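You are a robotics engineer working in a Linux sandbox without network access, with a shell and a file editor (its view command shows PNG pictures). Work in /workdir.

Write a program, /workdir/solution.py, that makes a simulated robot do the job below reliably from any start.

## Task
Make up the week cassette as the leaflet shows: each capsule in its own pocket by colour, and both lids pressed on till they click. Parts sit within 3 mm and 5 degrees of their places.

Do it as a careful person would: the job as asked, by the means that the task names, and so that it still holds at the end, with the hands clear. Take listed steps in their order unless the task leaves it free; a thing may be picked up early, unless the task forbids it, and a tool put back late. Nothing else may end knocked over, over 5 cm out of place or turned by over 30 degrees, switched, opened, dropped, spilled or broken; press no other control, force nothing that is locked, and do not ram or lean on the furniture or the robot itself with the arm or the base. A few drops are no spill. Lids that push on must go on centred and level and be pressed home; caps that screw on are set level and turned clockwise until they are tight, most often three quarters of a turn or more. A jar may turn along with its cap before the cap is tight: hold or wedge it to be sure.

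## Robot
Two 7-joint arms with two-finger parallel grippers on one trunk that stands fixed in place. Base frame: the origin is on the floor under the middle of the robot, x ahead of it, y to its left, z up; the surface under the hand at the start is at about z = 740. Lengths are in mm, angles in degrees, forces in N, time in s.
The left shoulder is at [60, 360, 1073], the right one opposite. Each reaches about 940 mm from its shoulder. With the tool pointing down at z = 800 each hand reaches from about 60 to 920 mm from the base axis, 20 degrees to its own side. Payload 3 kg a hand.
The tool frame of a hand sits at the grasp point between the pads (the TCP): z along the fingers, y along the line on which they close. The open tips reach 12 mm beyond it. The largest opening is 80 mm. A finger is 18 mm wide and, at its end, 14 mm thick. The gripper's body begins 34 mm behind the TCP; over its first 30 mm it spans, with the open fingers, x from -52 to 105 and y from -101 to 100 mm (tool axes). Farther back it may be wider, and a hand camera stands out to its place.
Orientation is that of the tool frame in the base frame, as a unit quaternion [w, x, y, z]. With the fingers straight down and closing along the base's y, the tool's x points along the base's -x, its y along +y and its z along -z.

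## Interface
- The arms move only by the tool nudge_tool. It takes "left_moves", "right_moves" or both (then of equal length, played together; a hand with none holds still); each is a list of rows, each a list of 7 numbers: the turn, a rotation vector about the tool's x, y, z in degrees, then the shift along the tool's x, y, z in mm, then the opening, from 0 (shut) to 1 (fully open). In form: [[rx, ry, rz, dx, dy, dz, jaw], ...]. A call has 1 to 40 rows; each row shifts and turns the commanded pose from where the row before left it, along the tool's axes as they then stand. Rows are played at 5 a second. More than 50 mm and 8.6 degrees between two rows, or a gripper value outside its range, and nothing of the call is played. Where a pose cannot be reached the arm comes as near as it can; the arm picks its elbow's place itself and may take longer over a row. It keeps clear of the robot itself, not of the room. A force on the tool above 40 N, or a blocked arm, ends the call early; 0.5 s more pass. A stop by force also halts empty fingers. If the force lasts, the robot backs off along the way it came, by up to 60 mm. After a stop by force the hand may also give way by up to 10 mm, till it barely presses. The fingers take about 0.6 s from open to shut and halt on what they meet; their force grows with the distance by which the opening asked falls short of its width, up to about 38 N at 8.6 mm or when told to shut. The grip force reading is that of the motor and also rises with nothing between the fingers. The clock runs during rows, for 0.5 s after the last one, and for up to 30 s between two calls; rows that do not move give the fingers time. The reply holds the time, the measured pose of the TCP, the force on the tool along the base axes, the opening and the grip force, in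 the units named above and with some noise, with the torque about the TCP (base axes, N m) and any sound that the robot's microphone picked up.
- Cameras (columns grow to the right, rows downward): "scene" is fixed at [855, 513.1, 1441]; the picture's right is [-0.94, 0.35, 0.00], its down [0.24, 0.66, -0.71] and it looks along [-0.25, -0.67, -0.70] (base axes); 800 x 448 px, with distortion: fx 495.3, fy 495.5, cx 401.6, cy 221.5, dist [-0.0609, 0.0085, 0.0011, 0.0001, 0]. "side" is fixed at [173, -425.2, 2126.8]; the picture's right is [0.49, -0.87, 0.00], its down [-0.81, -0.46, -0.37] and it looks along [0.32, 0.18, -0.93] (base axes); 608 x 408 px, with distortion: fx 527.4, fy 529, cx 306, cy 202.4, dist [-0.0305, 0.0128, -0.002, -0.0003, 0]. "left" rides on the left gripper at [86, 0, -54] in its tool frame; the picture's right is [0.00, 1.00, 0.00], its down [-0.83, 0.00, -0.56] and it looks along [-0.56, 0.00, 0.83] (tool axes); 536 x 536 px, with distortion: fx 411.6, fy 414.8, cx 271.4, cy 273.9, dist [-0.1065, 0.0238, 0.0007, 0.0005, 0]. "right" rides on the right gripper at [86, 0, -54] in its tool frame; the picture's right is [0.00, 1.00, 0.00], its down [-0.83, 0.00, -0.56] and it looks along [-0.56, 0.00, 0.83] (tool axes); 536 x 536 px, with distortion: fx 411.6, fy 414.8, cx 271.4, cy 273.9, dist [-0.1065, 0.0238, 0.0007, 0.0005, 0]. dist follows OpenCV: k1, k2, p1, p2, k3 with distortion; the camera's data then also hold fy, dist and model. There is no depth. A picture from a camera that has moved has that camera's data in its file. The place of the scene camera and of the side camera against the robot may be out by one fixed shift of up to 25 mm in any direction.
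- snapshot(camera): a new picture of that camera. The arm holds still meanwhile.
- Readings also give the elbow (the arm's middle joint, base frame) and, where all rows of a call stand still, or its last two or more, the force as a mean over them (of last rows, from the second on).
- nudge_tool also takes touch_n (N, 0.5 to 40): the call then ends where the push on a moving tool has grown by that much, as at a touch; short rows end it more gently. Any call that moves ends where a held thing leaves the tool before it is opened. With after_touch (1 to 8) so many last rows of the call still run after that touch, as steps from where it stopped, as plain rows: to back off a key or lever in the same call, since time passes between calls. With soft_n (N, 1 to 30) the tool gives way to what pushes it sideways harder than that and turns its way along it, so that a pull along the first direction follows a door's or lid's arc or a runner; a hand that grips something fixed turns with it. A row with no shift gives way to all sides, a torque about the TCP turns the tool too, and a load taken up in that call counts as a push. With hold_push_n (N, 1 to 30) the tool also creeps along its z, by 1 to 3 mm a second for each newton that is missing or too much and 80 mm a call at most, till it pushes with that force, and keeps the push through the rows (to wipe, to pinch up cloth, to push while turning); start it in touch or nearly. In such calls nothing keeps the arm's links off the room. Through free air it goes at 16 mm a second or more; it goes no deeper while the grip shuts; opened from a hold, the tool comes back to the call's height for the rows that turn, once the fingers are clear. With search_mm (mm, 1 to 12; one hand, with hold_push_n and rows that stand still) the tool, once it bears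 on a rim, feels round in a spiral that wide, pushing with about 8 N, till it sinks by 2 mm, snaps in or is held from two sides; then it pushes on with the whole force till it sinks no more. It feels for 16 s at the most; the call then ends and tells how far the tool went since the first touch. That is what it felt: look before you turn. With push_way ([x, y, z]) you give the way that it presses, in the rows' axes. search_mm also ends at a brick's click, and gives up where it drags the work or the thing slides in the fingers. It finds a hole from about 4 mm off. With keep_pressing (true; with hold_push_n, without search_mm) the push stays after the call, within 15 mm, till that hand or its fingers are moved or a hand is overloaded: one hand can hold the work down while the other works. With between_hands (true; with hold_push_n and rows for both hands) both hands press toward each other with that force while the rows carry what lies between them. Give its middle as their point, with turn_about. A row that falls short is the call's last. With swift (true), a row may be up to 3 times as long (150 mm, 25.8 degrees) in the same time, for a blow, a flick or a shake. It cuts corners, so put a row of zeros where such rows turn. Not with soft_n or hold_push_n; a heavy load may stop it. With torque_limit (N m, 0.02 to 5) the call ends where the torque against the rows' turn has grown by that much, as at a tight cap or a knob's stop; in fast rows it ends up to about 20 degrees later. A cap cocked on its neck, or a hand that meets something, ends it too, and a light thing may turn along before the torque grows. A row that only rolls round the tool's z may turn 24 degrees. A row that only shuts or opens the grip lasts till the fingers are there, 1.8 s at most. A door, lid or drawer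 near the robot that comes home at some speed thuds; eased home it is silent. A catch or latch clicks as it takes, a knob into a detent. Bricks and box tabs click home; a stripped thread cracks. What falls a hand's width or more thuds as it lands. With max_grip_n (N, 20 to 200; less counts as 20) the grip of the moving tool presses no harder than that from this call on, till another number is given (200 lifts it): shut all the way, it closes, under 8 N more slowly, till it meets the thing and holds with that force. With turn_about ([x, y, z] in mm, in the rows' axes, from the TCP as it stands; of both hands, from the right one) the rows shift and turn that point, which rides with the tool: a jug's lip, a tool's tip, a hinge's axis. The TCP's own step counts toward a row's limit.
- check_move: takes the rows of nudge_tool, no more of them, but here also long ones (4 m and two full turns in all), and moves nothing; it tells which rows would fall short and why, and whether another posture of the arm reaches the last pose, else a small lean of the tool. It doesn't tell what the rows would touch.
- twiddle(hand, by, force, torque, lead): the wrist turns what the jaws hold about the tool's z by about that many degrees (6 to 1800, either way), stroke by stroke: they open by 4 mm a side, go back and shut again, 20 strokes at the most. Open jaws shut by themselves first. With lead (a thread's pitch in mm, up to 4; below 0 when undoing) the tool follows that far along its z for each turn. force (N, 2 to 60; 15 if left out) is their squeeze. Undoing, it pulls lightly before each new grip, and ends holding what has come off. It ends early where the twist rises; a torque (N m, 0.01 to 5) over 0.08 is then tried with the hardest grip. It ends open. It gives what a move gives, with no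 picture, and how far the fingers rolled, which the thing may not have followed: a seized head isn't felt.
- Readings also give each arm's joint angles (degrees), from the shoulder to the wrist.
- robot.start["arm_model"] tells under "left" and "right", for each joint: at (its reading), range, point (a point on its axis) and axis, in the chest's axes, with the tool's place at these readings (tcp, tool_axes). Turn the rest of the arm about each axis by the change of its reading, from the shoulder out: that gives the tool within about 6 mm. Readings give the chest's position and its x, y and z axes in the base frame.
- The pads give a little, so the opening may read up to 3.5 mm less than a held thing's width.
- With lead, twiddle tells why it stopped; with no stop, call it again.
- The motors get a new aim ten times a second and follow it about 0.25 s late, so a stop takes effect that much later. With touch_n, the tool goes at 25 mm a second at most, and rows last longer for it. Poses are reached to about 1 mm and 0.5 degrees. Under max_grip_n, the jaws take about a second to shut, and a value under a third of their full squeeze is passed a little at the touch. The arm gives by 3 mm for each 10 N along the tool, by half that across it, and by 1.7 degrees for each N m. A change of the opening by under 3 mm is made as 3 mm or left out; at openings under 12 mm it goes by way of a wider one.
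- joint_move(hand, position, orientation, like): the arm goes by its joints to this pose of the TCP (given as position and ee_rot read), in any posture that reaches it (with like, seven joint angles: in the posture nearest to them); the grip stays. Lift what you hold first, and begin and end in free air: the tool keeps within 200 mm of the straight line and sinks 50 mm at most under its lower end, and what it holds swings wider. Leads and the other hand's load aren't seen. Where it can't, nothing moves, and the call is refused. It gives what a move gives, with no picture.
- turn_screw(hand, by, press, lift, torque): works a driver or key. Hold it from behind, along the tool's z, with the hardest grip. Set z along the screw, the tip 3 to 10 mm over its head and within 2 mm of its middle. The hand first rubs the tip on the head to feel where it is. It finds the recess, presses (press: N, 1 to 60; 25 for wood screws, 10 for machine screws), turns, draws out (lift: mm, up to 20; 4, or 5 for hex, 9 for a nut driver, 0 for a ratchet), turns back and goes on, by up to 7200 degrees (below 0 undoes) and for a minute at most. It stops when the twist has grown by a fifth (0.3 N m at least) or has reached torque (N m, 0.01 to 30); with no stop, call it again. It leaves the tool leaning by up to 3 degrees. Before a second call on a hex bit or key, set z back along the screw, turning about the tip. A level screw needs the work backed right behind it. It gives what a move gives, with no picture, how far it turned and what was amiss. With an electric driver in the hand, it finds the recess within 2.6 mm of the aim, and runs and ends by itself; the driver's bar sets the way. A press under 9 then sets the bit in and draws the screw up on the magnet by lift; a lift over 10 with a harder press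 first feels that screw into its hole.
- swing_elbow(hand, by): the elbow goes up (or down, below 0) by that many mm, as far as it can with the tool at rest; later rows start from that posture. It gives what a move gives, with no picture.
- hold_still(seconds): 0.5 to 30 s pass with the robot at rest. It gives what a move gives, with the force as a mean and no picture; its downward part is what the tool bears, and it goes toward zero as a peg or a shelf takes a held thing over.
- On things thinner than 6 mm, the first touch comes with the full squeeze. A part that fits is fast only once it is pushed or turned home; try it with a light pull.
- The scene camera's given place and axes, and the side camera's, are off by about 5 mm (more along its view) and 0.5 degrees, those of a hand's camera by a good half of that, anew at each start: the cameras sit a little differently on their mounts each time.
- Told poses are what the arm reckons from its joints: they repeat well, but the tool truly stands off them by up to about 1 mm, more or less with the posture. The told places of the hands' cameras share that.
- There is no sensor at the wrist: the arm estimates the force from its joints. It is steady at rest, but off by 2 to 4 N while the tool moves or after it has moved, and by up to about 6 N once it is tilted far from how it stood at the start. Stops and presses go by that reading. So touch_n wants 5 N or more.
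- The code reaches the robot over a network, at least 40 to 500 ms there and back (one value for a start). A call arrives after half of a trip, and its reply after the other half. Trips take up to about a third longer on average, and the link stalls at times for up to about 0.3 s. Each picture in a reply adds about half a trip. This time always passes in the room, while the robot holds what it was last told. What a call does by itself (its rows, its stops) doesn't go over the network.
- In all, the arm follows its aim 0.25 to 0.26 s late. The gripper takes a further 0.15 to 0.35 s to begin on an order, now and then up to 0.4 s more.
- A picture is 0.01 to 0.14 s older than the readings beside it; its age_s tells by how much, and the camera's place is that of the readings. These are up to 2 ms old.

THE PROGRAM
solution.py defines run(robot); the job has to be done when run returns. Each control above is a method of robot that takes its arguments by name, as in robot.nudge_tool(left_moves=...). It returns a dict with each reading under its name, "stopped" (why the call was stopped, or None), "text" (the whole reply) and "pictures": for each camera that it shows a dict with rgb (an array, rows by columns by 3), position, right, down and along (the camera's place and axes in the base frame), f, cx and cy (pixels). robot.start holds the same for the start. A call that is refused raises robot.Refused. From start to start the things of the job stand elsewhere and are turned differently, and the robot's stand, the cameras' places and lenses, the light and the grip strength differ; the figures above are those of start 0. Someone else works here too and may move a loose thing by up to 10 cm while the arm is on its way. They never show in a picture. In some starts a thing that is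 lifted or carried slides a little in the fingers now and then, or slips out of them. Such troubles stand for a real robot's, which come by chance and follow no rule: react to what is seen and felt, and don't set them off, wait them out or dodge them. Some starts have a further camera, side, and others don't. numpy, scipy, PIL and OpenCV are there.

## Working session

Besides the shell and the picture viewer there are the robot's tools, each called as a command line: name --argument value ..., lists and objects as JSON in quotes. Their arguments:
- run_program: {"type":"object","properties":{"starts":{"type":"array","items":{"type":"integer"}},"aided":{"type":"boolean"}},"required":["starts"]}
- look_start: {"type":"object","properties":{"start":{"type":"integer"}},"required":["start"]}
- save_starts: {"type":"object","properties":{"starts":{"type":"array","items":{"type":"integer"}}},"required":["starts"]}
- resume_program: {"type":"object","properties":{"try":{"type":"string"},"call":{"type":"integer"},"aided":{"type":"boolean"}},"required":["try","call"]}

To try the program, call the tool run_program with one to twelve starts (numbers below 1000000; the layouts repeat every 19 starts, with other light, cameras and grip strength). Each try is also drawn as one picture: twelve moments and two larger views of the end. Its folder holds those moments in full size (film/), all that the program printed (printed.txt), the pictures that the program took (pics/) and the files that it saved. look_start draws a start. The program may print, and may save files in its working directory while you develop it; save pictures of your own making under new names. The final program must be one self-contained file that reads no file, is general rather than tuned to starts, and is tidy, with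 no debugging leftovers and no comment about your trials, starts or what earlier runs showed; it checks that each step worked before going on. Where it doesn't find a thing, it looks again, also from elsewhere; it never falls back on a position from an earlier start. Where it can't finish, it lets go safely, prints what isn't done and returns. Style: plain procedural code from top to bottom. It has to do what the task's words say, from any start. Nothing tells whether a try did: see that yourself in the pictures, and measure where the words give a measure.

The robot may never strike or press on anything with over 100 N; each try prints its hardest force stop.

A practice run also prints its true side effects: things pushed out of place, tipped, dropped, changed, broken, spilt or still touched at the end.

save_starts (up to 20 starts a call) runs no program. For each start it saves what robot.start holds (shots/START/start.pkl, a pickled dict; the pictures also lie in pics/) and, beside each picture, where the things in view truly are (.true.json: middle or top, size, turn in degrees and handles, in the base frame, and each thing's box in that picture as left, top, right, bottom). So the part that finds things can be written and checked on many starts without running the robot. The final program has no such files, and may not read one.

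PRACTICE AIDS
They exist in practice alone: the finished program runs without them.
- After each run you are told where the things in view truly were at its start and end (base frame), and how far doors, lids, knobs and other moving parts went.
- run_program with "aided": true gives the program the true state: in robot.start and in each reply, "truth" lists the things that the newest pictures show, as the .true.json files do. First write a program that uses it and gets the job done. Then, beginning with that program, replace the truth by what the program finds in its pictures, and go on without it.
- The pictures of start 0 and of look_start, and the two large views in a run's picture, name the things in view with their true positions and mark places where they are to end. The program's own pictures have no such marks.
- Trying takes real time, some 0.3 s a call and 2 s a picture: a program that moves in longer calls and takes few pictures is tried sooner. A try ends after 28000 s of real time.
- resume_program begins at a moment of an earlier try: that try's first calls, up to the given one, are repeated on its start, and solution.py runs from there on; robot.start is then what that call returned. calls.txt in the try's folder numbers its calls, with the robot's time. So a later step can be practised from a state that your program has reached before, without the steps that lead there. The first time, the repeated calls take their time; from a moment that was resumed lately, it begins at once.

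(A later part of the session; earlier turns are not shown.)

```bash
cd /workdir && ls && ls src tmp runs && wc -l src/*.py
```

```text
pics
runs
shots
solution.py
src
start0
tmp
runs:
002_start0
003_start0
004_start0
005_start0
005_start1
005_start2
005_start3
005_start4
005_start5
005_start6
005_start7
005_start8
005_start9
006_start10
006_start11
006_start12
006_start13
006_start14
006_start15
006_start16
006_start17
006_start18
007_start3
008_start0
008_start1
008_start14
008_start18
008_start5
008_start9
009_start3
010_start3
011_start3
012_start3
013_start0
014_start0
015_start19
015_start21
015_start22
015_start23
015_start25
015_start26
015_start27
015_start28

src:
a_head.py
b_geom.py
c_view.py
d_models.py
e_search.py
f_arms.py
g_survey.py
h_parts.py
i_caps.py
j_run.py
z_debug.py

tmp:
a.png
b.png
base.py
base2.py
big.pkl
build.py
cal1.py
cal2.py
caps.pkl
collect.py
d0.npy
d1.py
d2.py
dev.py
ds.pkl
ds.py
ds2.pkl
ds3.pkl
e1.py
e2.py
e3.py
e4.py
e5.py
ed.py
f1.py
f2.py
f3.py
f4.py
f5.py
lib.py
m.py
m1.py
m2.py
m3.py
m4.py
m5.py
m6.py
mont.py
mounts.pkl
o.png
pk.pkl
pk.py
pk2.pkl
pk2.py
pk3.py
pk4.py
s1.py
s2.py
s3.py
s4.py
s5.py
s6.py
s7.py
s8.py
s9.py
scene0.png
scene1.png
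scene2.png
scene3.png
src_v3
t1.py
t10.py
t11.py
t12.py
t13.py
t2.py
t3.py
t4.py
t5.py
t6.py
t7.py
t8.py
t9.py
v1.py
v2.py
v3.py
vis.py
wb.py
   36 src/a_head.py
   59 src/b_geom.py
  141 src/c_view.py
  108 src/d_models.py
  249 src/e_search.py
  183 src/f_arms.py
  165 src/g_survey.py
  248 src/h_parts.py
  353 src/i_caps.py
   49 src/j_run.py
   38 src/z_debug.py
 1629 total
```

```bash
cd /workdir && cat src/a_head.py src/b_geom.py src/c_view.py
```

```text
"""Make up the week cassette as the leaflet shows: strips, morning capsules, evening capsules, lids.

Lengths are in mm, angles in degrees, and a pose is a 4 x 4 matrix.  The frame of the cassette, the mat, a strip
or a lid lies in the middle of its top, with z up and x along it, away from the tab.  The frame of a capsule lies
in its middle, with x along it.  The frame of a hand lies at the grasp point, with z up the fingers, y along the
line on which they close and the camera on the side of -x.
"""
import cv2
import numpy as np
from scipy.spatial.transform import Rotation

TABLE = 740.0
WORK_AREA = (300, 950, -760, 480)
UP = np.array([0.0, 0.0, 1.0])

CASSETTE, STRIP, LID, MAT, SHEET = (96, 62), (80, 19), (83, 21.7), (140, 135), (210, 148.5)  # half sizes
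CASSETTE_HEIGHT, STRIP_HEIGHT, LID_HEIGHT, HANDLE_HEIGHT = 14.0, 18.0, 7.5, 11.9
RIM_HEIGHT, RIM_WIDTH, MAT_FLOOR = 8.0, 4.0, 4.0
CAPSULE_RADIUS, CAPSULE_CORE = 4.7, 7.9
STRIP_SEAT, LID_SEAT, CAPSULE_SEAT = 10.0, 2.0, -6.0  # height of each over the top of what takes it
ROWS = {"morning": 30.0, "evening": -30.0}
POCKETS = 22.0 * np.arange(-3, 4)
DRAWING_SCALE, DRAWING_PLACE = 0.718, 126.0  # the picture from above, right of the sheet's middle

HUES = {"red": 6, "evening": 132, "green": 242, "morning": 280}  # as angles in the plane of log(R / G) and log(B / G)
CONTRAST_AXES = np.array([(0.25, 1, -0.5), (0.25, 0, 1), (0.25, -1, -0.5)])  # shade counts less than hue

TOOL_AXES = np.diag([-1.0, 1.0, -1.0, 1.0])
SIDES = {"left": 1, "right": -1}
FINGER_TIP, FINGER_WIDTH, FINGER_THICKNESS = 12.4, 18.0, 14.0
HAND_HULL = np.array([(x, side * y, 34.0) for x, y in ((32, 101), (-32, 101), (-105, 35), (52, 30)) for side in (1, -1)]
                     + [(x, y, -12.0) for x in (9, -9) for y in (30, -30)])
GRIP_FORCE = 20
RESTING_JOINTS = (10, -5, 0, 130, 0, 55, 0)  # of the left arm
TURN_COSTS = (0, 0.7, 2.5, 16, 18, 16, 12)  # of taking a capsule with the hand turned from it by 0, 15, ... 90 degrees


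# ---------------------------------------------------------------- poses

def pose(position=(0, 0, 0), yaw=0.0, lean=(0, 0)):
    """A pose turned by yaw about the vertical and then tipped by a level rotation vector."""
    matrix = np.eye(4)
    turn = Rotation.from_rotvec([lean[0], lean[1], 0], degrees=True) * Rotation.from_euler("z", yaw, degrees=True)
    matrix[:3, :3] = turn.as_matrix()
    matrix[:3, 3] = position
    return matrix


def lean_of(frame):
    axis = np.cross(UP, frame[:3, 2])
    size = np.linalg.norm(axis)
    return axis[:2] / max(size, 1e-9) * np.degrees(np.arctan2(size, frame[2, 2]))


def yaw_of(frame):
    level = pose(lean=-lean_of(frame)) @ frame
    return np.degrees(np.arctan2(level[1, 0], level[0, 0]))


def wrap(angle, period=360.0):
    return (angle + period / 2) % period - period / 2


def shifted(frame, shift):
    """The frame moved along the base axes."""
    return pose(shift) @ frame


def carry(frame, points):
    return np.asarray(points, float) @ frame[:3, :3].T + frame[:3, 3]


def inverse(frame):
    return np.linalg.inv(frame)


def unit(vectors):
    return vectors / np.maximum(np.linalg.norm(vectors, axis=-1, keepdims=True), 1e-9)


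def gap(first, second):
    """Distance and angle between two poses."""
    step = inverse(first) @ second
    return np.linalg.norm(step[:3, 3]), np.degrees(Rotation.from_matrix(step[:3, :3]).magnitude())


def grid(xs, ys, zs):
    return np.stack(np.meshgrid(xs, ys, zs, indexing="ij"), -1).reshape(-1, 3).astype(float)


def box_distance(frame, half, points):
    """How far points lie outside a thing's footprint, seen from above; below zero inside it."""
    excess = np.abs(carry(inverse(pose(frame[:3, 3], yaw_of(frame))), points)[..., :2]) - half
    return np.linalg.norm(np.maximum(excess, 0), axis=-1) + np.minimum(excess.max(axis=-1), 0)


# ---------------------------------------------------------------- pictures

def camera_pose(picture):
    frame = pose(picture["position"])
    axes = np.column_stack([picture["right"], picture["down"], picture["along"]])
    frame[:3, :3] = Rotation.from_matrix(axes).as_matrix()
    return frame


def make_view(picture, hand, mount, gain=1.0):
    """A hand camera's picture with its pose and a mask of the parts that may be used."""
    rgb = cv2.GaussianBlur(np.asarray(picture["rgb"] * gain, np.float32), (0, 0), 0.6) + 4
    lens = [[picture["f"], 0, picture["cx"]], [0, picture.get("fy", picture["f"]), picture["cy"]], [0, 0, 1]]
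    return {"rgb": rgb, "hand": hand, "camera": hand @ mount, "lens": np.array(lens, float),
            "dist": np.array(picture.get("dist", np.zeros(5)), float),
            "free": np.pad(np.ones((rgb.shape[0] - 6, rgb.shape[1] - 6), np.uint8), 3)}


def project(view, points):
    local = carry(inverse(view["camera"]), points)
    depth = np.maximum(local[..., 2], 1.0)
    x, y = np.clip(local[..., 0] / depth, -3, 3), np.clip(local[..., 1] / depth, -3, 3)
    k1, k2, p1, p2, k3 = view["dist"]
    r2 = x * x + y * y
    scale = 1 + r2 * (k1 + r2 * (k2 + r2 * k3))
    bent = np.stack([x * scale + 2 * p1 * x * y + p2 * (r2 + 2 * x * x),
                     y * scale + p1 * (r2 + 2 * y * y) + 2 * p2 * x * y], -1)
    return bent * np.diag(view["lens"])[:2] + view["lens"][:2, 2]


def rays(view, pixels):
    flat = cv2.undistortPoints(np.asarray(pixels, float).reshape(-1, 1, 2), view["lens"], view["dist"]).reshape(-1, 2)
    return unit(np.column_stack([flat, np.ones(len(flat))]) @ view["camera"][:3, :3].T)


def hiding(view, *bodies):
    """The view without the parts that these convex bodies cover."""
    free = view["free"].copy()
    for corners in bodies:
        cv2.fillConvexPoly(free, cv2.convexHull(np.round(project(view, corners)).astype(np.int32)), 0)
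    return dict(view, free=free)


def hiding_fingers(view, opening):
    y = opening / 2 - 0.7
    pad = np.vstack([grid((-10, 10), (y, y + 16), (7.5, -9.5)), grid((-4, 4), (y, y + 16), -13)])
    shank = np.vstack([grid((-11, 11), (y + 7, y + 16), 5), grid((-14, 14), (y + 20, y + 45), 32)])
    return hiding(view, *[carry(view["hand"], part * (1, side, 1)) for part in (pad, shank) for side in (1, -1)])


def from_hand(view):
    """The view in the frame of the hand that took it."""
    return dict(view, hand=np.eye(4), camera=inverse(view["hand"]) @ view["camera"])


def sample(image, pixels, mode=cv2.INTER_LINEAR):
    """Values of an image at a table (rows x columns x 2) of pixel places."""
    return cv2.remap(image, pixels.astype(np.float32), None, mode)


def is_free(view, pixels):
    return sample(view["free"], pixels[None], cv2.INTER_NEAREST)[0] > 0


# ---------------------------------------------------------------- fitting outlines to edges

def line(start, end, step=4.0):
    """Rows of point and direction along a straight edge."""
    start, end = np.array(start, float), np.array(end, float)
    count = max(1, round(np.linalg.norm(end - start) / step))
    points = start + (np.arange(count)[:, None] + 0.5) / count * (end - start)
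    return np.hstack([points, np.tile(unit(end - start), (count, 1))])


def rectangle(x, y, z, half_x, half_y, corner, step=4.0):
    a, b = half_x - corner, half_y - corner
    return np.vstack([line((x - a, y + side * half_y, z), (x + a, y + side * half_y, z), step) for side in (1, -1)]
                     + [line((x + side * half_x, y - b, z), (x + side * half_x, y + b, z), step) for side in (1, -1)])


def find_edges(view, points, tangents, reach):
    """For each outline point: the pixels to the best edge within reach (mm), and how a shift in space alters that."""
    pixels = project(view, points)
    slopes = np.stack([project(view, points + 0.1 * axis) - pixels for axis in np.eye(3)], -1) / 0.1
    along = unit(np.einsum("nij,nj->ni", slopes, tangents))
    across = np.column_stack([along[:, 1], -along[:, 0]])
    slope = np.einsum("ni,nij->nj", across, slopes)
    seen = is_free(view, pixels + 2 * across) & is_free(view, pixels - 2 * across)
    span = np.clip(reach * np.linalg.norm(slope, axis=1, keepdims=True), 1.5, 30)
    widest = span[seen].max(initial=1.5)
    steps = np.arange(-widest - 1.5, widest + 1.6, 0.5)
    path = pixels[:, None] + steps[None, :, None] * across[:, None]
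    profile = sum(sample(view["rgb"], path + k * along[:, None], cv2.INTER_CUBIC) for k in (-2, -1, 0, 1, 2)) / 5
    strength = np.linalg.norm(profile[:, 4:] - profile[:, :-4], axis=2) / (profile.mean(axis=(1, 2))[:, None] + 8)
    before, middle, after = strength[:, :-2], strength[:, 1:-1], strength[:, 2:]
    offsets = steps[3:-3] + 0.25 * (before - after) / np.minimum(before - 2 * middle + after, -1e-9)
    peaks = (middle >= before) & (middle >= after) & (middle > 0.08) & (np.abs(offsets) <= span)
    peaks &= sample(view["free"], path[:, 3:-3], cv2.INTER_NEAREST) > 0
    best = np.argmax(peaks * np.sqrt(middle) * np.exp(-np.minimum((offsets / span) ** 2, 9)), axis=1)
    return offsets[np.arange(len(points)), best], slope, seen, seen & peaks.any(axis=1)


def fit_outline(views, outline, start, spread, reaches):
    """Move a pose till its outline lies on the edges in the views.

    outline(eye) gives the edges that are seen from a camera at that place in the thing's frame; spread tells
    how far the pose may stand from the start along and about its own axes.  Returns the pose, the share of
    the visible outline that lies on an edge, and the share of the outline that is visible.
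    """
    frame, moved = start, np.zeros(6)
    stiffness = np.diag(1 / np.square(spread))
    share = shown = 0.0
    for reach in reaches:
        rows, misses, visible, total = [], [], 0, 0
        for view in views:
            edges = outline(carry(inverse(frame), view["camera"][:3, 3]))
            offset, slope, seen, found = find_edges(view, carry(frame, edges[:, :3]), edges[:, 3:] @ frame[:3, :3].T, reach)
            scale = np.linalg.norm(slope[found], axis=1)
            slope = slope[found] @ frame[:3, :3] / scale[:, None]
            rows.append(np.hstack([slope, np.radians(np.cross(edges[found, :3], slope))]))
            misses.append(offset[found] / scale)
            visible, total = visible + seen.sum(), total + len(edges)
        rows, misses = np.vstack(rows), np.concatenate(misses)
        if len(misses) < 8:
            return frame, 0.0, visible / total
        step = np.zeros(6)
        for width in np.geomspace(max(reach, 0.3), max(reach / 6, 0.3), 6):
            weights = 4 / (1 + np.square((misses - rows @ step) / width)) ** 2
            step = np.linalg.solve(rows.T * weights @ rows + stiffness, rows.T * weights @ misses - stiffness @ moved)
        change = pose(step[:3])
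        change[:3, :3] = Rotation.from_rotvec(step[3:], degrees=True).as_matrix()
        frame, moved = frame @ change, moved + step
        share, shown = np.sum(np.abs(misses - rows @ step) < 0.7) / visible, visible / total
    return frame, share, shown



def best_fit(views, outline, starts, spread, reaches):
    """The best of the fits from several starts."""
    return max((fit_outline(views, outline, start, spread, reaches) for start in starts), key=lambda fit: fit[1])
```

```bash
cd /workdir && cat src/d_models.py src/e_search.py
```

```text
# ---------------------------------------------------------------- outlines of the things

def pad_outline(opening):
    edges = []
    for side in (1, -1):
        flip = np.array([1, side, 1])
        y = opening / 2
        edges += [line(flip * (9, y + 1, 6.1), flip * (9, y + 7, 6.1), 1.0),
                  line(flip * (-9, y + 9.3, 5), flip * (-9, y + 9.3, -7), 1.0),
                  line(flip * (-9, y + 1.5, -8.55), flip * (-9, y + 8, -8.55), 1.0)]
    return np.vstack(edges)


def beside(eye, edges):
    """How far the eye stands outside each side of a rectangle."""
    outward = np.sign(edges[:, :3]) * (1 - np.abs(edges[:, 3:])) * (1, 1, 0)
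    return np.sum(outward * (eye - edges[:, :3]), axis=1)


def box_outline(eye, z, half_x, half_y, corner, depth, step=4.0):
    """The outer silhouette of a box; where one of its sides is seen broadly, that side's upper edge as well."""
    edges = rectangle(0, 0, z, half_x, half_y, corner, step)
    broad = depth * beside(eye, edges) / (eye[2] - z)
    silhouette = edges - np.outer(broad > 0, (0, 0, depth, 0, 0, 0))
    return np.vstack([silhouette[broad < 2.5], edges[broad >= 2.5]])


def seat_of(name):
    """A strip's pose in the frame of the cassette."""
    return pose((0, ROWS[name], STRIP_SEAT))


def cassette_outline(eye, seated=()):
    edges, strips = [box_outline(eye, 0, *CASSETTE, 8, CASSETTE_HEIGHT)], []
    for name, y in ROWS.items():
        if name in seated:
            seat = seat_of(name)[:3, 3]
            strips.append(strip_outline(eye - seat) + (*seat, 0, 0, 0))
        else:
            edges += [line((-78, y + side * 19.5, 0), (78, y + side * 19.5, 0)) for side in (1, -1)]
            edges += [line((-80.3, y + side * 9, 0), (-80.3, y + side * 18, 0)) for side in (1, -1)]
            edges += [line((80.3, y - 18, 0), (80.3, y + 18, 0))]
    edges = np.vstack(edges)
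    for name in seated:
        sight = edges[:, :3] + (eye - edges[:, :3]) * (STRIP_SEAT - edges[:, 2:3]) / (eye[2] - edges[:, 2:3])
        edges = edges[box_distance(seat_of(name), STRIP, sight) > 2]
    return np.vstack([edges] + strips)


def strip_outline(eye):
    return np.vstack([box_outline(eye, 0, *STRIP, 4, STRIP_SEAT)] + [rectangle(x, 0, 0, 8.4, 15.9, 4) for x in POCKETS])


def lid_outline(eye):
    skirt = rectangle(0, 0, 0, *LID, 5, 3.0)
    skirt[beside(eye, skirt) > 0, 2] = -LID_HEIGHT
    behind = skirt[:, :3] + (eye - skirt[:, :3]) * (HANDLE_HEIGHT / 2 / eye[2])
    clear = (np.abs(behind[:, 0]) > 26) | (np.abs(behind[:, 1]) > 14)
    return np.vstack([skirt[clear], box_outline(eye, HANDLE_HEIGHT, 16, 6, 1.5, HANDLE_HEIGHT, 2.0)])


def mat_outline(eye):
    edges = rectangle(0, 0, 0, *MAT, 16, 5.0)
    edges[beside(eye, edges) > 0, 2] = -RIM_HEIGHT
    return edges


def capsule_outline(eye):
    ahead = unit(eye)
    side = unit(np.cross(ahead, (1, 0, 0)))
    endwise = np.cross(side, ahead)
    end = np.array([CAPSULE_CORE, 0, 0])
    edges = [line(sign * CAPSULE_RADIUS * side - end, sign * CAPSULE_RADIUS * side + end, 1.6) for sign in (1, -1)]
    angles = np.radians(np.linspace(-80, 80, 10))[:, None]
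    for sign in (1, -1):
        points = sign * (end + CAPSULE_RADIUS * (np.cos(angles) * endwise + np.sin(angles) * side))
        edges.append(np.hstack([points, np.cos(angles) * side - np.sin(angles) * endwise]))
    return np.vstack(edges)


def drawing_outline(eye):
    """The filled strips as the leaflet draws them from above."""
    edges = [rectangle(0, y, 0, *STRIP, 4) for y in ROWS.values()]
    return np.vstack(edges + [rectangle(x, y, 0, CAPSULE_RADIUS, 12.5, 3) for x in POCKETS for y in ROWS.values()])


def find_mount(pictures, told, opening):
    """The true place of a hand camera on its gripper, from where its pictures show the dark finger pads."""
    views = [make_view(picture, np.eye(4), told) for picture in pictures]
    edges = pad_outline(opening)
    light = np.mean([np.log(view["rgb"].mean(axis=2) + 8) for view in views], axis=0)
    pixels = project(views[0], edges[:, :3])
    along = unit(project(views[0], edges[:, :3] + 0.1 * edges[:, 3:]) - pixels)
    outward = np.column_stack([along[:, 1], -along[:, 0]])
    middles = project(views[0], np.sign(edges[:, 1:2]) * (0, opening / 2 + 4, 0))
    outward *= np.sign(np.sum(outward * (pixels - middles), axis=1, keepdims=True))
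    shifts = grid(np.arange(-10, 10.1, 0.5), np.arange(-10, 10.1, 0.5), np.arange(-17, 17.1, 1.0)) @ told[:3, :3].T
    contrast = []
    for part in np.array_split(shifts, 16):
        places = project(views[0], edges[None, ::2, :3] + part[:, None])
        step = sample(light, places + 2.5 * outward[::2]) - sample(light, places - 2.5 * outward[::2])
        contrast.append(np.clip(step, -0.5, 0.5).mean(axis=1))
    shift = shifts[np.argmax(np.concatenate(contrast))]
    lens = pose(told[:3, 3])
    edges[:, :3] -= told[:3, 3]
    found, share, _ = fit_outline(views, lambda eye: edges, shifted(lens, shift), [3] * 3 + [0.1] * 3, (1.0, 0.6, 0.5))
    return lens @ inverse(found) @ told, share

# ---------------------------------------------------------------- searching the table

def plane_points(area, step, z):
    x, y = np.meshgrid(np.arange(area[0], area[1], step), np.arange(area[2], area[3], step))
    return np.stack([x, y, np.full(x.shape, z)], -1)


def edge_field(views, points, faint):
    """The directions of the edges on a plane, as vectors of twice their angle, blended from all views."""
    field, total = np.zeros(points.shape[:2] + (2,), np.float32), np.full(points.shape[:2], 1e-9, np.float32)
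    for view in views:
        pixels = project(view, points)
        flat = cv2.GaussianBlur(np.log(sample(view["rgb"], pixels) + 8), (0, 0), 0.6)
        dx, dy = cv2.Sobel(flat, cv2.CV_32F, 1, 0) / 4, cv2.Sobel(flat, cv2.CV_32F, 0, 1) / 4
        xx, yy, xy = (dx * dx).sum(axis=2), (dy * dy).sum(axis=2), (dx * dy).sum(axis=2)
        weight = cv2.erode(sample(view["free"], pixels, cv2.INTER_NEAREST), np.ones((5, 5), np.uint8))
        weight = weight * (200 / np.linalg.norm(points - view["camera"][:3, 3], axis=2)) ** 6
        field += np.dstack([xx - yy, 2 * xy]) * (weight / (xx + yy + faint ** 2))[..., None]
        total += weight
    return cv2.GaussianBlur(field / total[..., None], (0, 0), 0.7)


def search(views, outline, z, area, step, turn_step, least, faint=0.2):
    """Level poses at height z at which an outline matches the edges in the views, the best first."""
    points = plane_points(area, step, z)
    field = edge_field(views, points, faint)
    edges = outline(1e5 * UP)
    edges = edges[np.abs(edges[:, 2]) < 8]
    half = int(np.linalg.norm(edges[:, :2], axis=1).max() / step) + 2
    best, yaws = np.zeros(field.shape[:2], np.float32), np.zeros(field.shape[:2])
    for yaw in np.arange(0, 180, turn_step):
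        cells = np.round(carry(pose(yaw=yaw), edges[:, :3]) / step).astype(int) + half
        doubled = 2 * (np.arctan2(edges[:, 4], edges[:, 3]) + np.radians(yaw + 90))
        score = 0
        for channel, values in enumerate((np.cos(doubled), np.sin(doubled))):
            kernel = np.zeros((2 * half + 1, 2 * half + 1), np.float32)
            np.add.at(kernel, (cells[:, 1], cells[:, 0]), values / len(edges))
            score = score + cv2.filter2D(field[..., channel], -1, kernel, borderType=cv2.BORDER_CONSTANT)
        yaws[score > best] = yaw
        best = np.maximum(best, score)
    peaks = np.argwhere((best > least) & (best == cv2.dilate(best, np.ones((9, 9), np.uint8))))
    peaks = sorted(map(tuple, peaks), key=lambda cell: -best[cell])
    return [pose(points[cell], yaws[cell]) for cell in peaks]


def colour_at(views, points):
    """The median colour at some points in space, in the view that shows them best; None if none does."""
    for view in sorted(views, key=lambda view: np.linalg.norm(view["camera"][:3, 3] - points.mean(axis=0))):
        pixels = project(view, points)
        seen = is_free(view, pixels)
        if seen.mean() > 0.5:
            return np.median(sample(view["rgb"], pixels[seen][None])[0], axis=0)
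    return None


def find_gain(pictures, mount, opening):
    """The factors that take a camera's colour cast out, from the finger pads, which are a neutral grey."""
    pads = grid(-9, np.outer((1, -1), opening / 2 + np.arange(2, 7)).ravel(), np.arange(-6, 5))
    greys = np.array([colour_at([make_view(picture, np.eye(4), mount)], pads) - 4 for picture in pictures])
    return np.median(greys.mean(axis=1, keepdims=True) / greys, axis=0)


def hue_of(colour, least=0.18):
    """The name of the nearest hue, or "grey" where the colour is not that strong."""
    red, _, blue = np.log(colour / colour[1])
    if np.hypot(red, blue) < least:
        return "grey"
    return min(HUES, key=lambda name: abs(wrap(HUES[name] - np.degrees(np.arctan2(blue, red)))))


def strip_colour(views, frame):
    """Whose colour a strip or a bay at this pose has: the morning's yellow or the evening's blue."""
    colour = colour_at(views, carry(frame, grid(POCKETS[1:] - 11, (-8, 0, 8), 0)))
    hue = None if colour is None else hue_of(colour, 0.1)
    return hue if hue in ROWS else None


def capsule_colour(colour, ground):
    """The name of a capsule's colour; None for a colour that no capsule has."""
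    hue = hue_of(colour)
    if hue == "grey":
        return "black" if np.log(colour.mean() / ground.mean()) < -0.25 else "white"
    return None if hue in ROWS else hue


def has_tab(view, strip):
    """Whether the end of a strip that lies toward -x in this frame has the tab; None where it is not seen."""
    top = colour_at([view], carry(strip, grid((-78, -77), np.arange(-12, 13, 3), 0)))
    tab, *flanks = [colour_at([view], carry(strip, grid((-86, -85, -84), y + np.arange(-2, 3), -13))) for y in (0, 13, -13)]
    if any(colour is None for colour in (top, tab, *flanks)):
        return None
    warmth = [np.log(colour[0] / colour[2]) for colour in (top, tab, np.mean(flanks, axis=0))]
    LOG('tab', np.array(warmth))  #DBG
    return abs(warmth[1] - warmth[0]) < abs(warmth[1] - warmth[2]) or (warmth[1] - warmth[2]) / (warmth[0] - warmth[2]) > 0.4


def find_cassette(views, area, seated):
    def outline(eye):
        return cassette_outline(eye, seated)

    for guess in search(views, cassette_outline, TABLE + CASSETTE_HEIGHT, area, 1.5, 3, 0.2)[:4]:
        bays = [strip_colour(views, guess @ pose((0, y, 0))) for y in ROWS.values()]
        if set(bays) == set(ROWS):
            guess = guess if bays[0] == "morning" else guess @ pose(yaw=180)
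            frame, share, _ = fit_outline(views, outline, guess, (5, 5, 1, 0.1, 0.1, 3), (5, 3, 2, 1.5))
            if share > 0.4:
                return frame
    return None


def find_strips(views, area):
    strips = {}
    for guess in search(views, strip_outline, TABLE + STRIP_HEIGHT + 2, area, 1.5, 3, 0.45)[:8]:
        name = strip_colour(views, guess)
        if name and name not in strips:
            frame, share, _ = fit_outline(views, strip_outline, guess, (3, 3, 3, 0.5, 0.5, 3), (3, 2, 1.5))
            if share > 0.4:
                strips[name] = frame
    return strips


def find_lids(views, area, taken):
    """Up to two lids that do not lie where one of the taken footprints is."""
    lids = []
    for guess in search(views, lid_outline, TABLE + LID_HEIGHT + 3, area, 1.5, 3, 0.4, 0.12):
        body = carry(guess, grid((-50, 0, 50), 0, 0))
        if len(lids) < 2 and all(box_distance(frame, half, body).min() > 12
                                 for frame, half in taken + [(lid, LID) for lid in lids]):
            frame, share, _ = fit_outline(views, lid_outline, guess, (3, 3, 3, 0.5, 0.5, 3), (4, 2, 1.5))
            if share > 0.4:
                lids.append(frame)
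    return lids


def hue_only(views):
    """The views with their shading taken out."""
    return [dict(view, rgb=100 * view["rgb"] / view["rgb"].mean(axis=2, keepdims=True)) for view in views]


def find_mat(views, area):
    views = hue_only(views)
    for guess in search(views, mat_outline, TABLE + RIM_HEIGHT, area, 2.0, 1.5, 0.3, 0.1)[:1]:
        frame, share, _ = fit_outline(views, mat_outline, guess, (5, 5, 0.1, 0.02, 0.02, 2), (8, 4, 2))
        if share > 0.3:
            return frame
    return None


def judge_capsule(view, frame):
    """The colour of the capsule at this pose and how well it stands out from the ground on its weakest side."""
    rim = capsule_outline(carry(inverse(frame), view["camera"][:3, 3]))[:, :3]
    axis = np.clip(rim, -CAPSULE_CORE, CAPSULE_CORE) * (1, 0, 0)
    inner, outer = (project(view, carry(frame, axis + scale * (rim - axis))) for scale in (0.6, 1.5))
    if not is_free(view, outer).all():
        return None, 0.0
    inside, outside = (sample(view["rgb"], pixels[None])[0] for pixels in (inner, outer))
    colour = np.median(inside, axis=0)
    mottle, contrast = (np.linalg.norm(np.log(part / colour) @ CONTRAST_AXES, axis=1) for part in (inside, outside))
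    contrast = contrast.reshape(4, -1)
    sides = np.concatenate([np.median(contrast[:2], axis=1), np.median(contrast[2:, 3:-3], axis=1)])
    clearness = sides.min() - max(0.1, 0.4 * sides.max(), 1.6 * np.median(mottle))
    return capsule_colour(colour, np.median(outside, axis=0)), clearness


def find_capsules(view, area, z):
    """The capsules that one view shows near height z, each with its pose and its colour."""
    found = []
    for guess in search([view], capsule_outline, z, area, 1.0, 15, 0.4)[:40]:
        frame, share, _ = fit_outline([view], capsule_outline, guess, (3, 3, 0.1, 0.01, 0.1, 15), (3, 2, 1.5))
        colour, clearness = judge_capsule(view, frame)
        if share > 0.6 and colour and clearness > 0:
            found.append((-share * clearness, {"pose": frame, "colour": colour}))
    return apart([capsule for _, capsule in sorted(found, key=lambda pair: pair[0])])


def capsule_skew(view, frame):
    """By how much a capsule is turned from this pose: the turn at which the streaks along it line up best."""
    patch, yaws, sharpness = plane_points((-7.5, 7.6, -5, 5.1), 0.25, 0), np.arange(-10, 10.1, 0.5), []
    for yaw in yaws:
        shade = np.log(sample(view["rgb"], project(view, carry(frame @ pose(yaw=yaw), patch)), cv2.INTER_CUBIC).clip(1))
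        steps = shade[2:] - shade[:-2]
        steps /= np.linalg.norm(steps, axis=2, keepdims=True) + 0.04
        sharpness.append(np.sum(steps.mean(axis=1) ** 2))
    return yaws[np.argmax(sharpness)]


def apart(capsules):
    """The capsules without those that overlap an earlier one."""
    kept = []
    for capsule in capsules:
        if all(np.linalg.norm(capsule["pose"][:2, 3] - other["pose"][:2, 3]) > 8.5 for other in kept):
            kept.append(capsule)
    return kept


def find_sheet(first, second):
    """The leaflet's plane, from two views: origin on the table, x to the reader's right, y up the sheet."""
    sift = cv2.SIFT_create(2500)
    found = [sift.detectAndCompute(np.clip(view["rgb"].mean(axis=2), 0, 255).astype(np.uint8), view["free"])
             for view in (first, second)]
    if min(len(keys) for keys, _ in found) < 40:
        return None
    pairs = [a for a, b in cv2.BFMatcher().knnMatch(found[0][1], found[1][1], k=2) if a.distance < 0.8 * b.distance]
    if len(pairs) < 40:
        return None
    u = rays(first, [found[0][0][pair.queryIdx].pt for pair in pairs])
    v = rays(second, [found[1][0][pair.trainIdx].pt for pair in pairs])
    base, normal = second["camera"][:3, 3] - first["camera"][:3, 3], np.cross(u, v)
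    depth = np.sum(np.cross(base, v) * normal, axis=1) / np.maximum(np.sum(normal * normal, axis=1), 1e-9)
    points = first["camera"][:3, 3] + depth[:, None] * u
    points = points[(np.abs(unit(normal) @ base) < 3) & (depth > 100) & (depth < 700) & (points[:, 2] > TABLE + 30)]
    if len(points) < 30:
        return None
    trios = points[np.random.default_rng(0).integers(len(points), size=(300, 3))]
    normals = np.cross(trios[:, 1] - trios[:, 0], trios[:, 2] - trios[:, 0])
    near = np.abs(np.einsum("tpi,ti->tp", points - trios[:, :1], normals)) < 2 * np.linalg.norm(normals, axis=1)[:, None]
    points = points[near[np.argmax(near.sum(axis=1))]]
    if len(points) < 30:
        return None
    middle = points.mean(axis=0)
    facing = np.linalg.svd(points - middle, full_matrices=False)[2][2]
    facing *= np.sign(facing @ (first["camera"][:3, 3] - middle))
    right = unit(np.cross(UP, facing))
    upward = np.cross(facing, right)
    sheet = pose(middle - upward * (middle[2] - TABLE) / upward[2])
    sheet[:3, :3] = np.column_stack([right, upward, facing])
    return sheet


def read_drawing(views, sheet):
    """The middle of the sheet's foot, and the colours of both rows from the tab on, as its picture from above shows."""
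    flat = []
    for view in views:
        camera = inverse(sheet) @ view["camera"]
        camera[:3, 3] /= DRAWING_SCALE
        flat.append(dict(view, camera=camera))
    for guess in search(flat, drawing_outline, 0, (-480, 480, 0, 420), 1.5, 180, 0.5)[:1]:
        plan = {}
        for name, y in ROWS.items():
            row = guess @ pose((0, y, 0))
            ground = colour_at(flat, carry(row, grid(POCKETS[1:] - 11, (-8, 0, 8), 0)))
            colours = [colour_at(flat, carry(row, grid(x + np.arange(-1, 2), np.arange(-8, 9, 2), 0))) for x in POCKETS]
            if strip_colour(flat, row) != name or any(colour is None for colour in colours):
                return None
            plan[name] = [capsule_colour(colour, ground) for colour in colours]
        if all(None not in row for row in plan.values()):
            return sheet @ pose((guess[0, 3] * DRAWING_SCALE - DRAWING_PLACE, 0, 0)), plan
    return None
```

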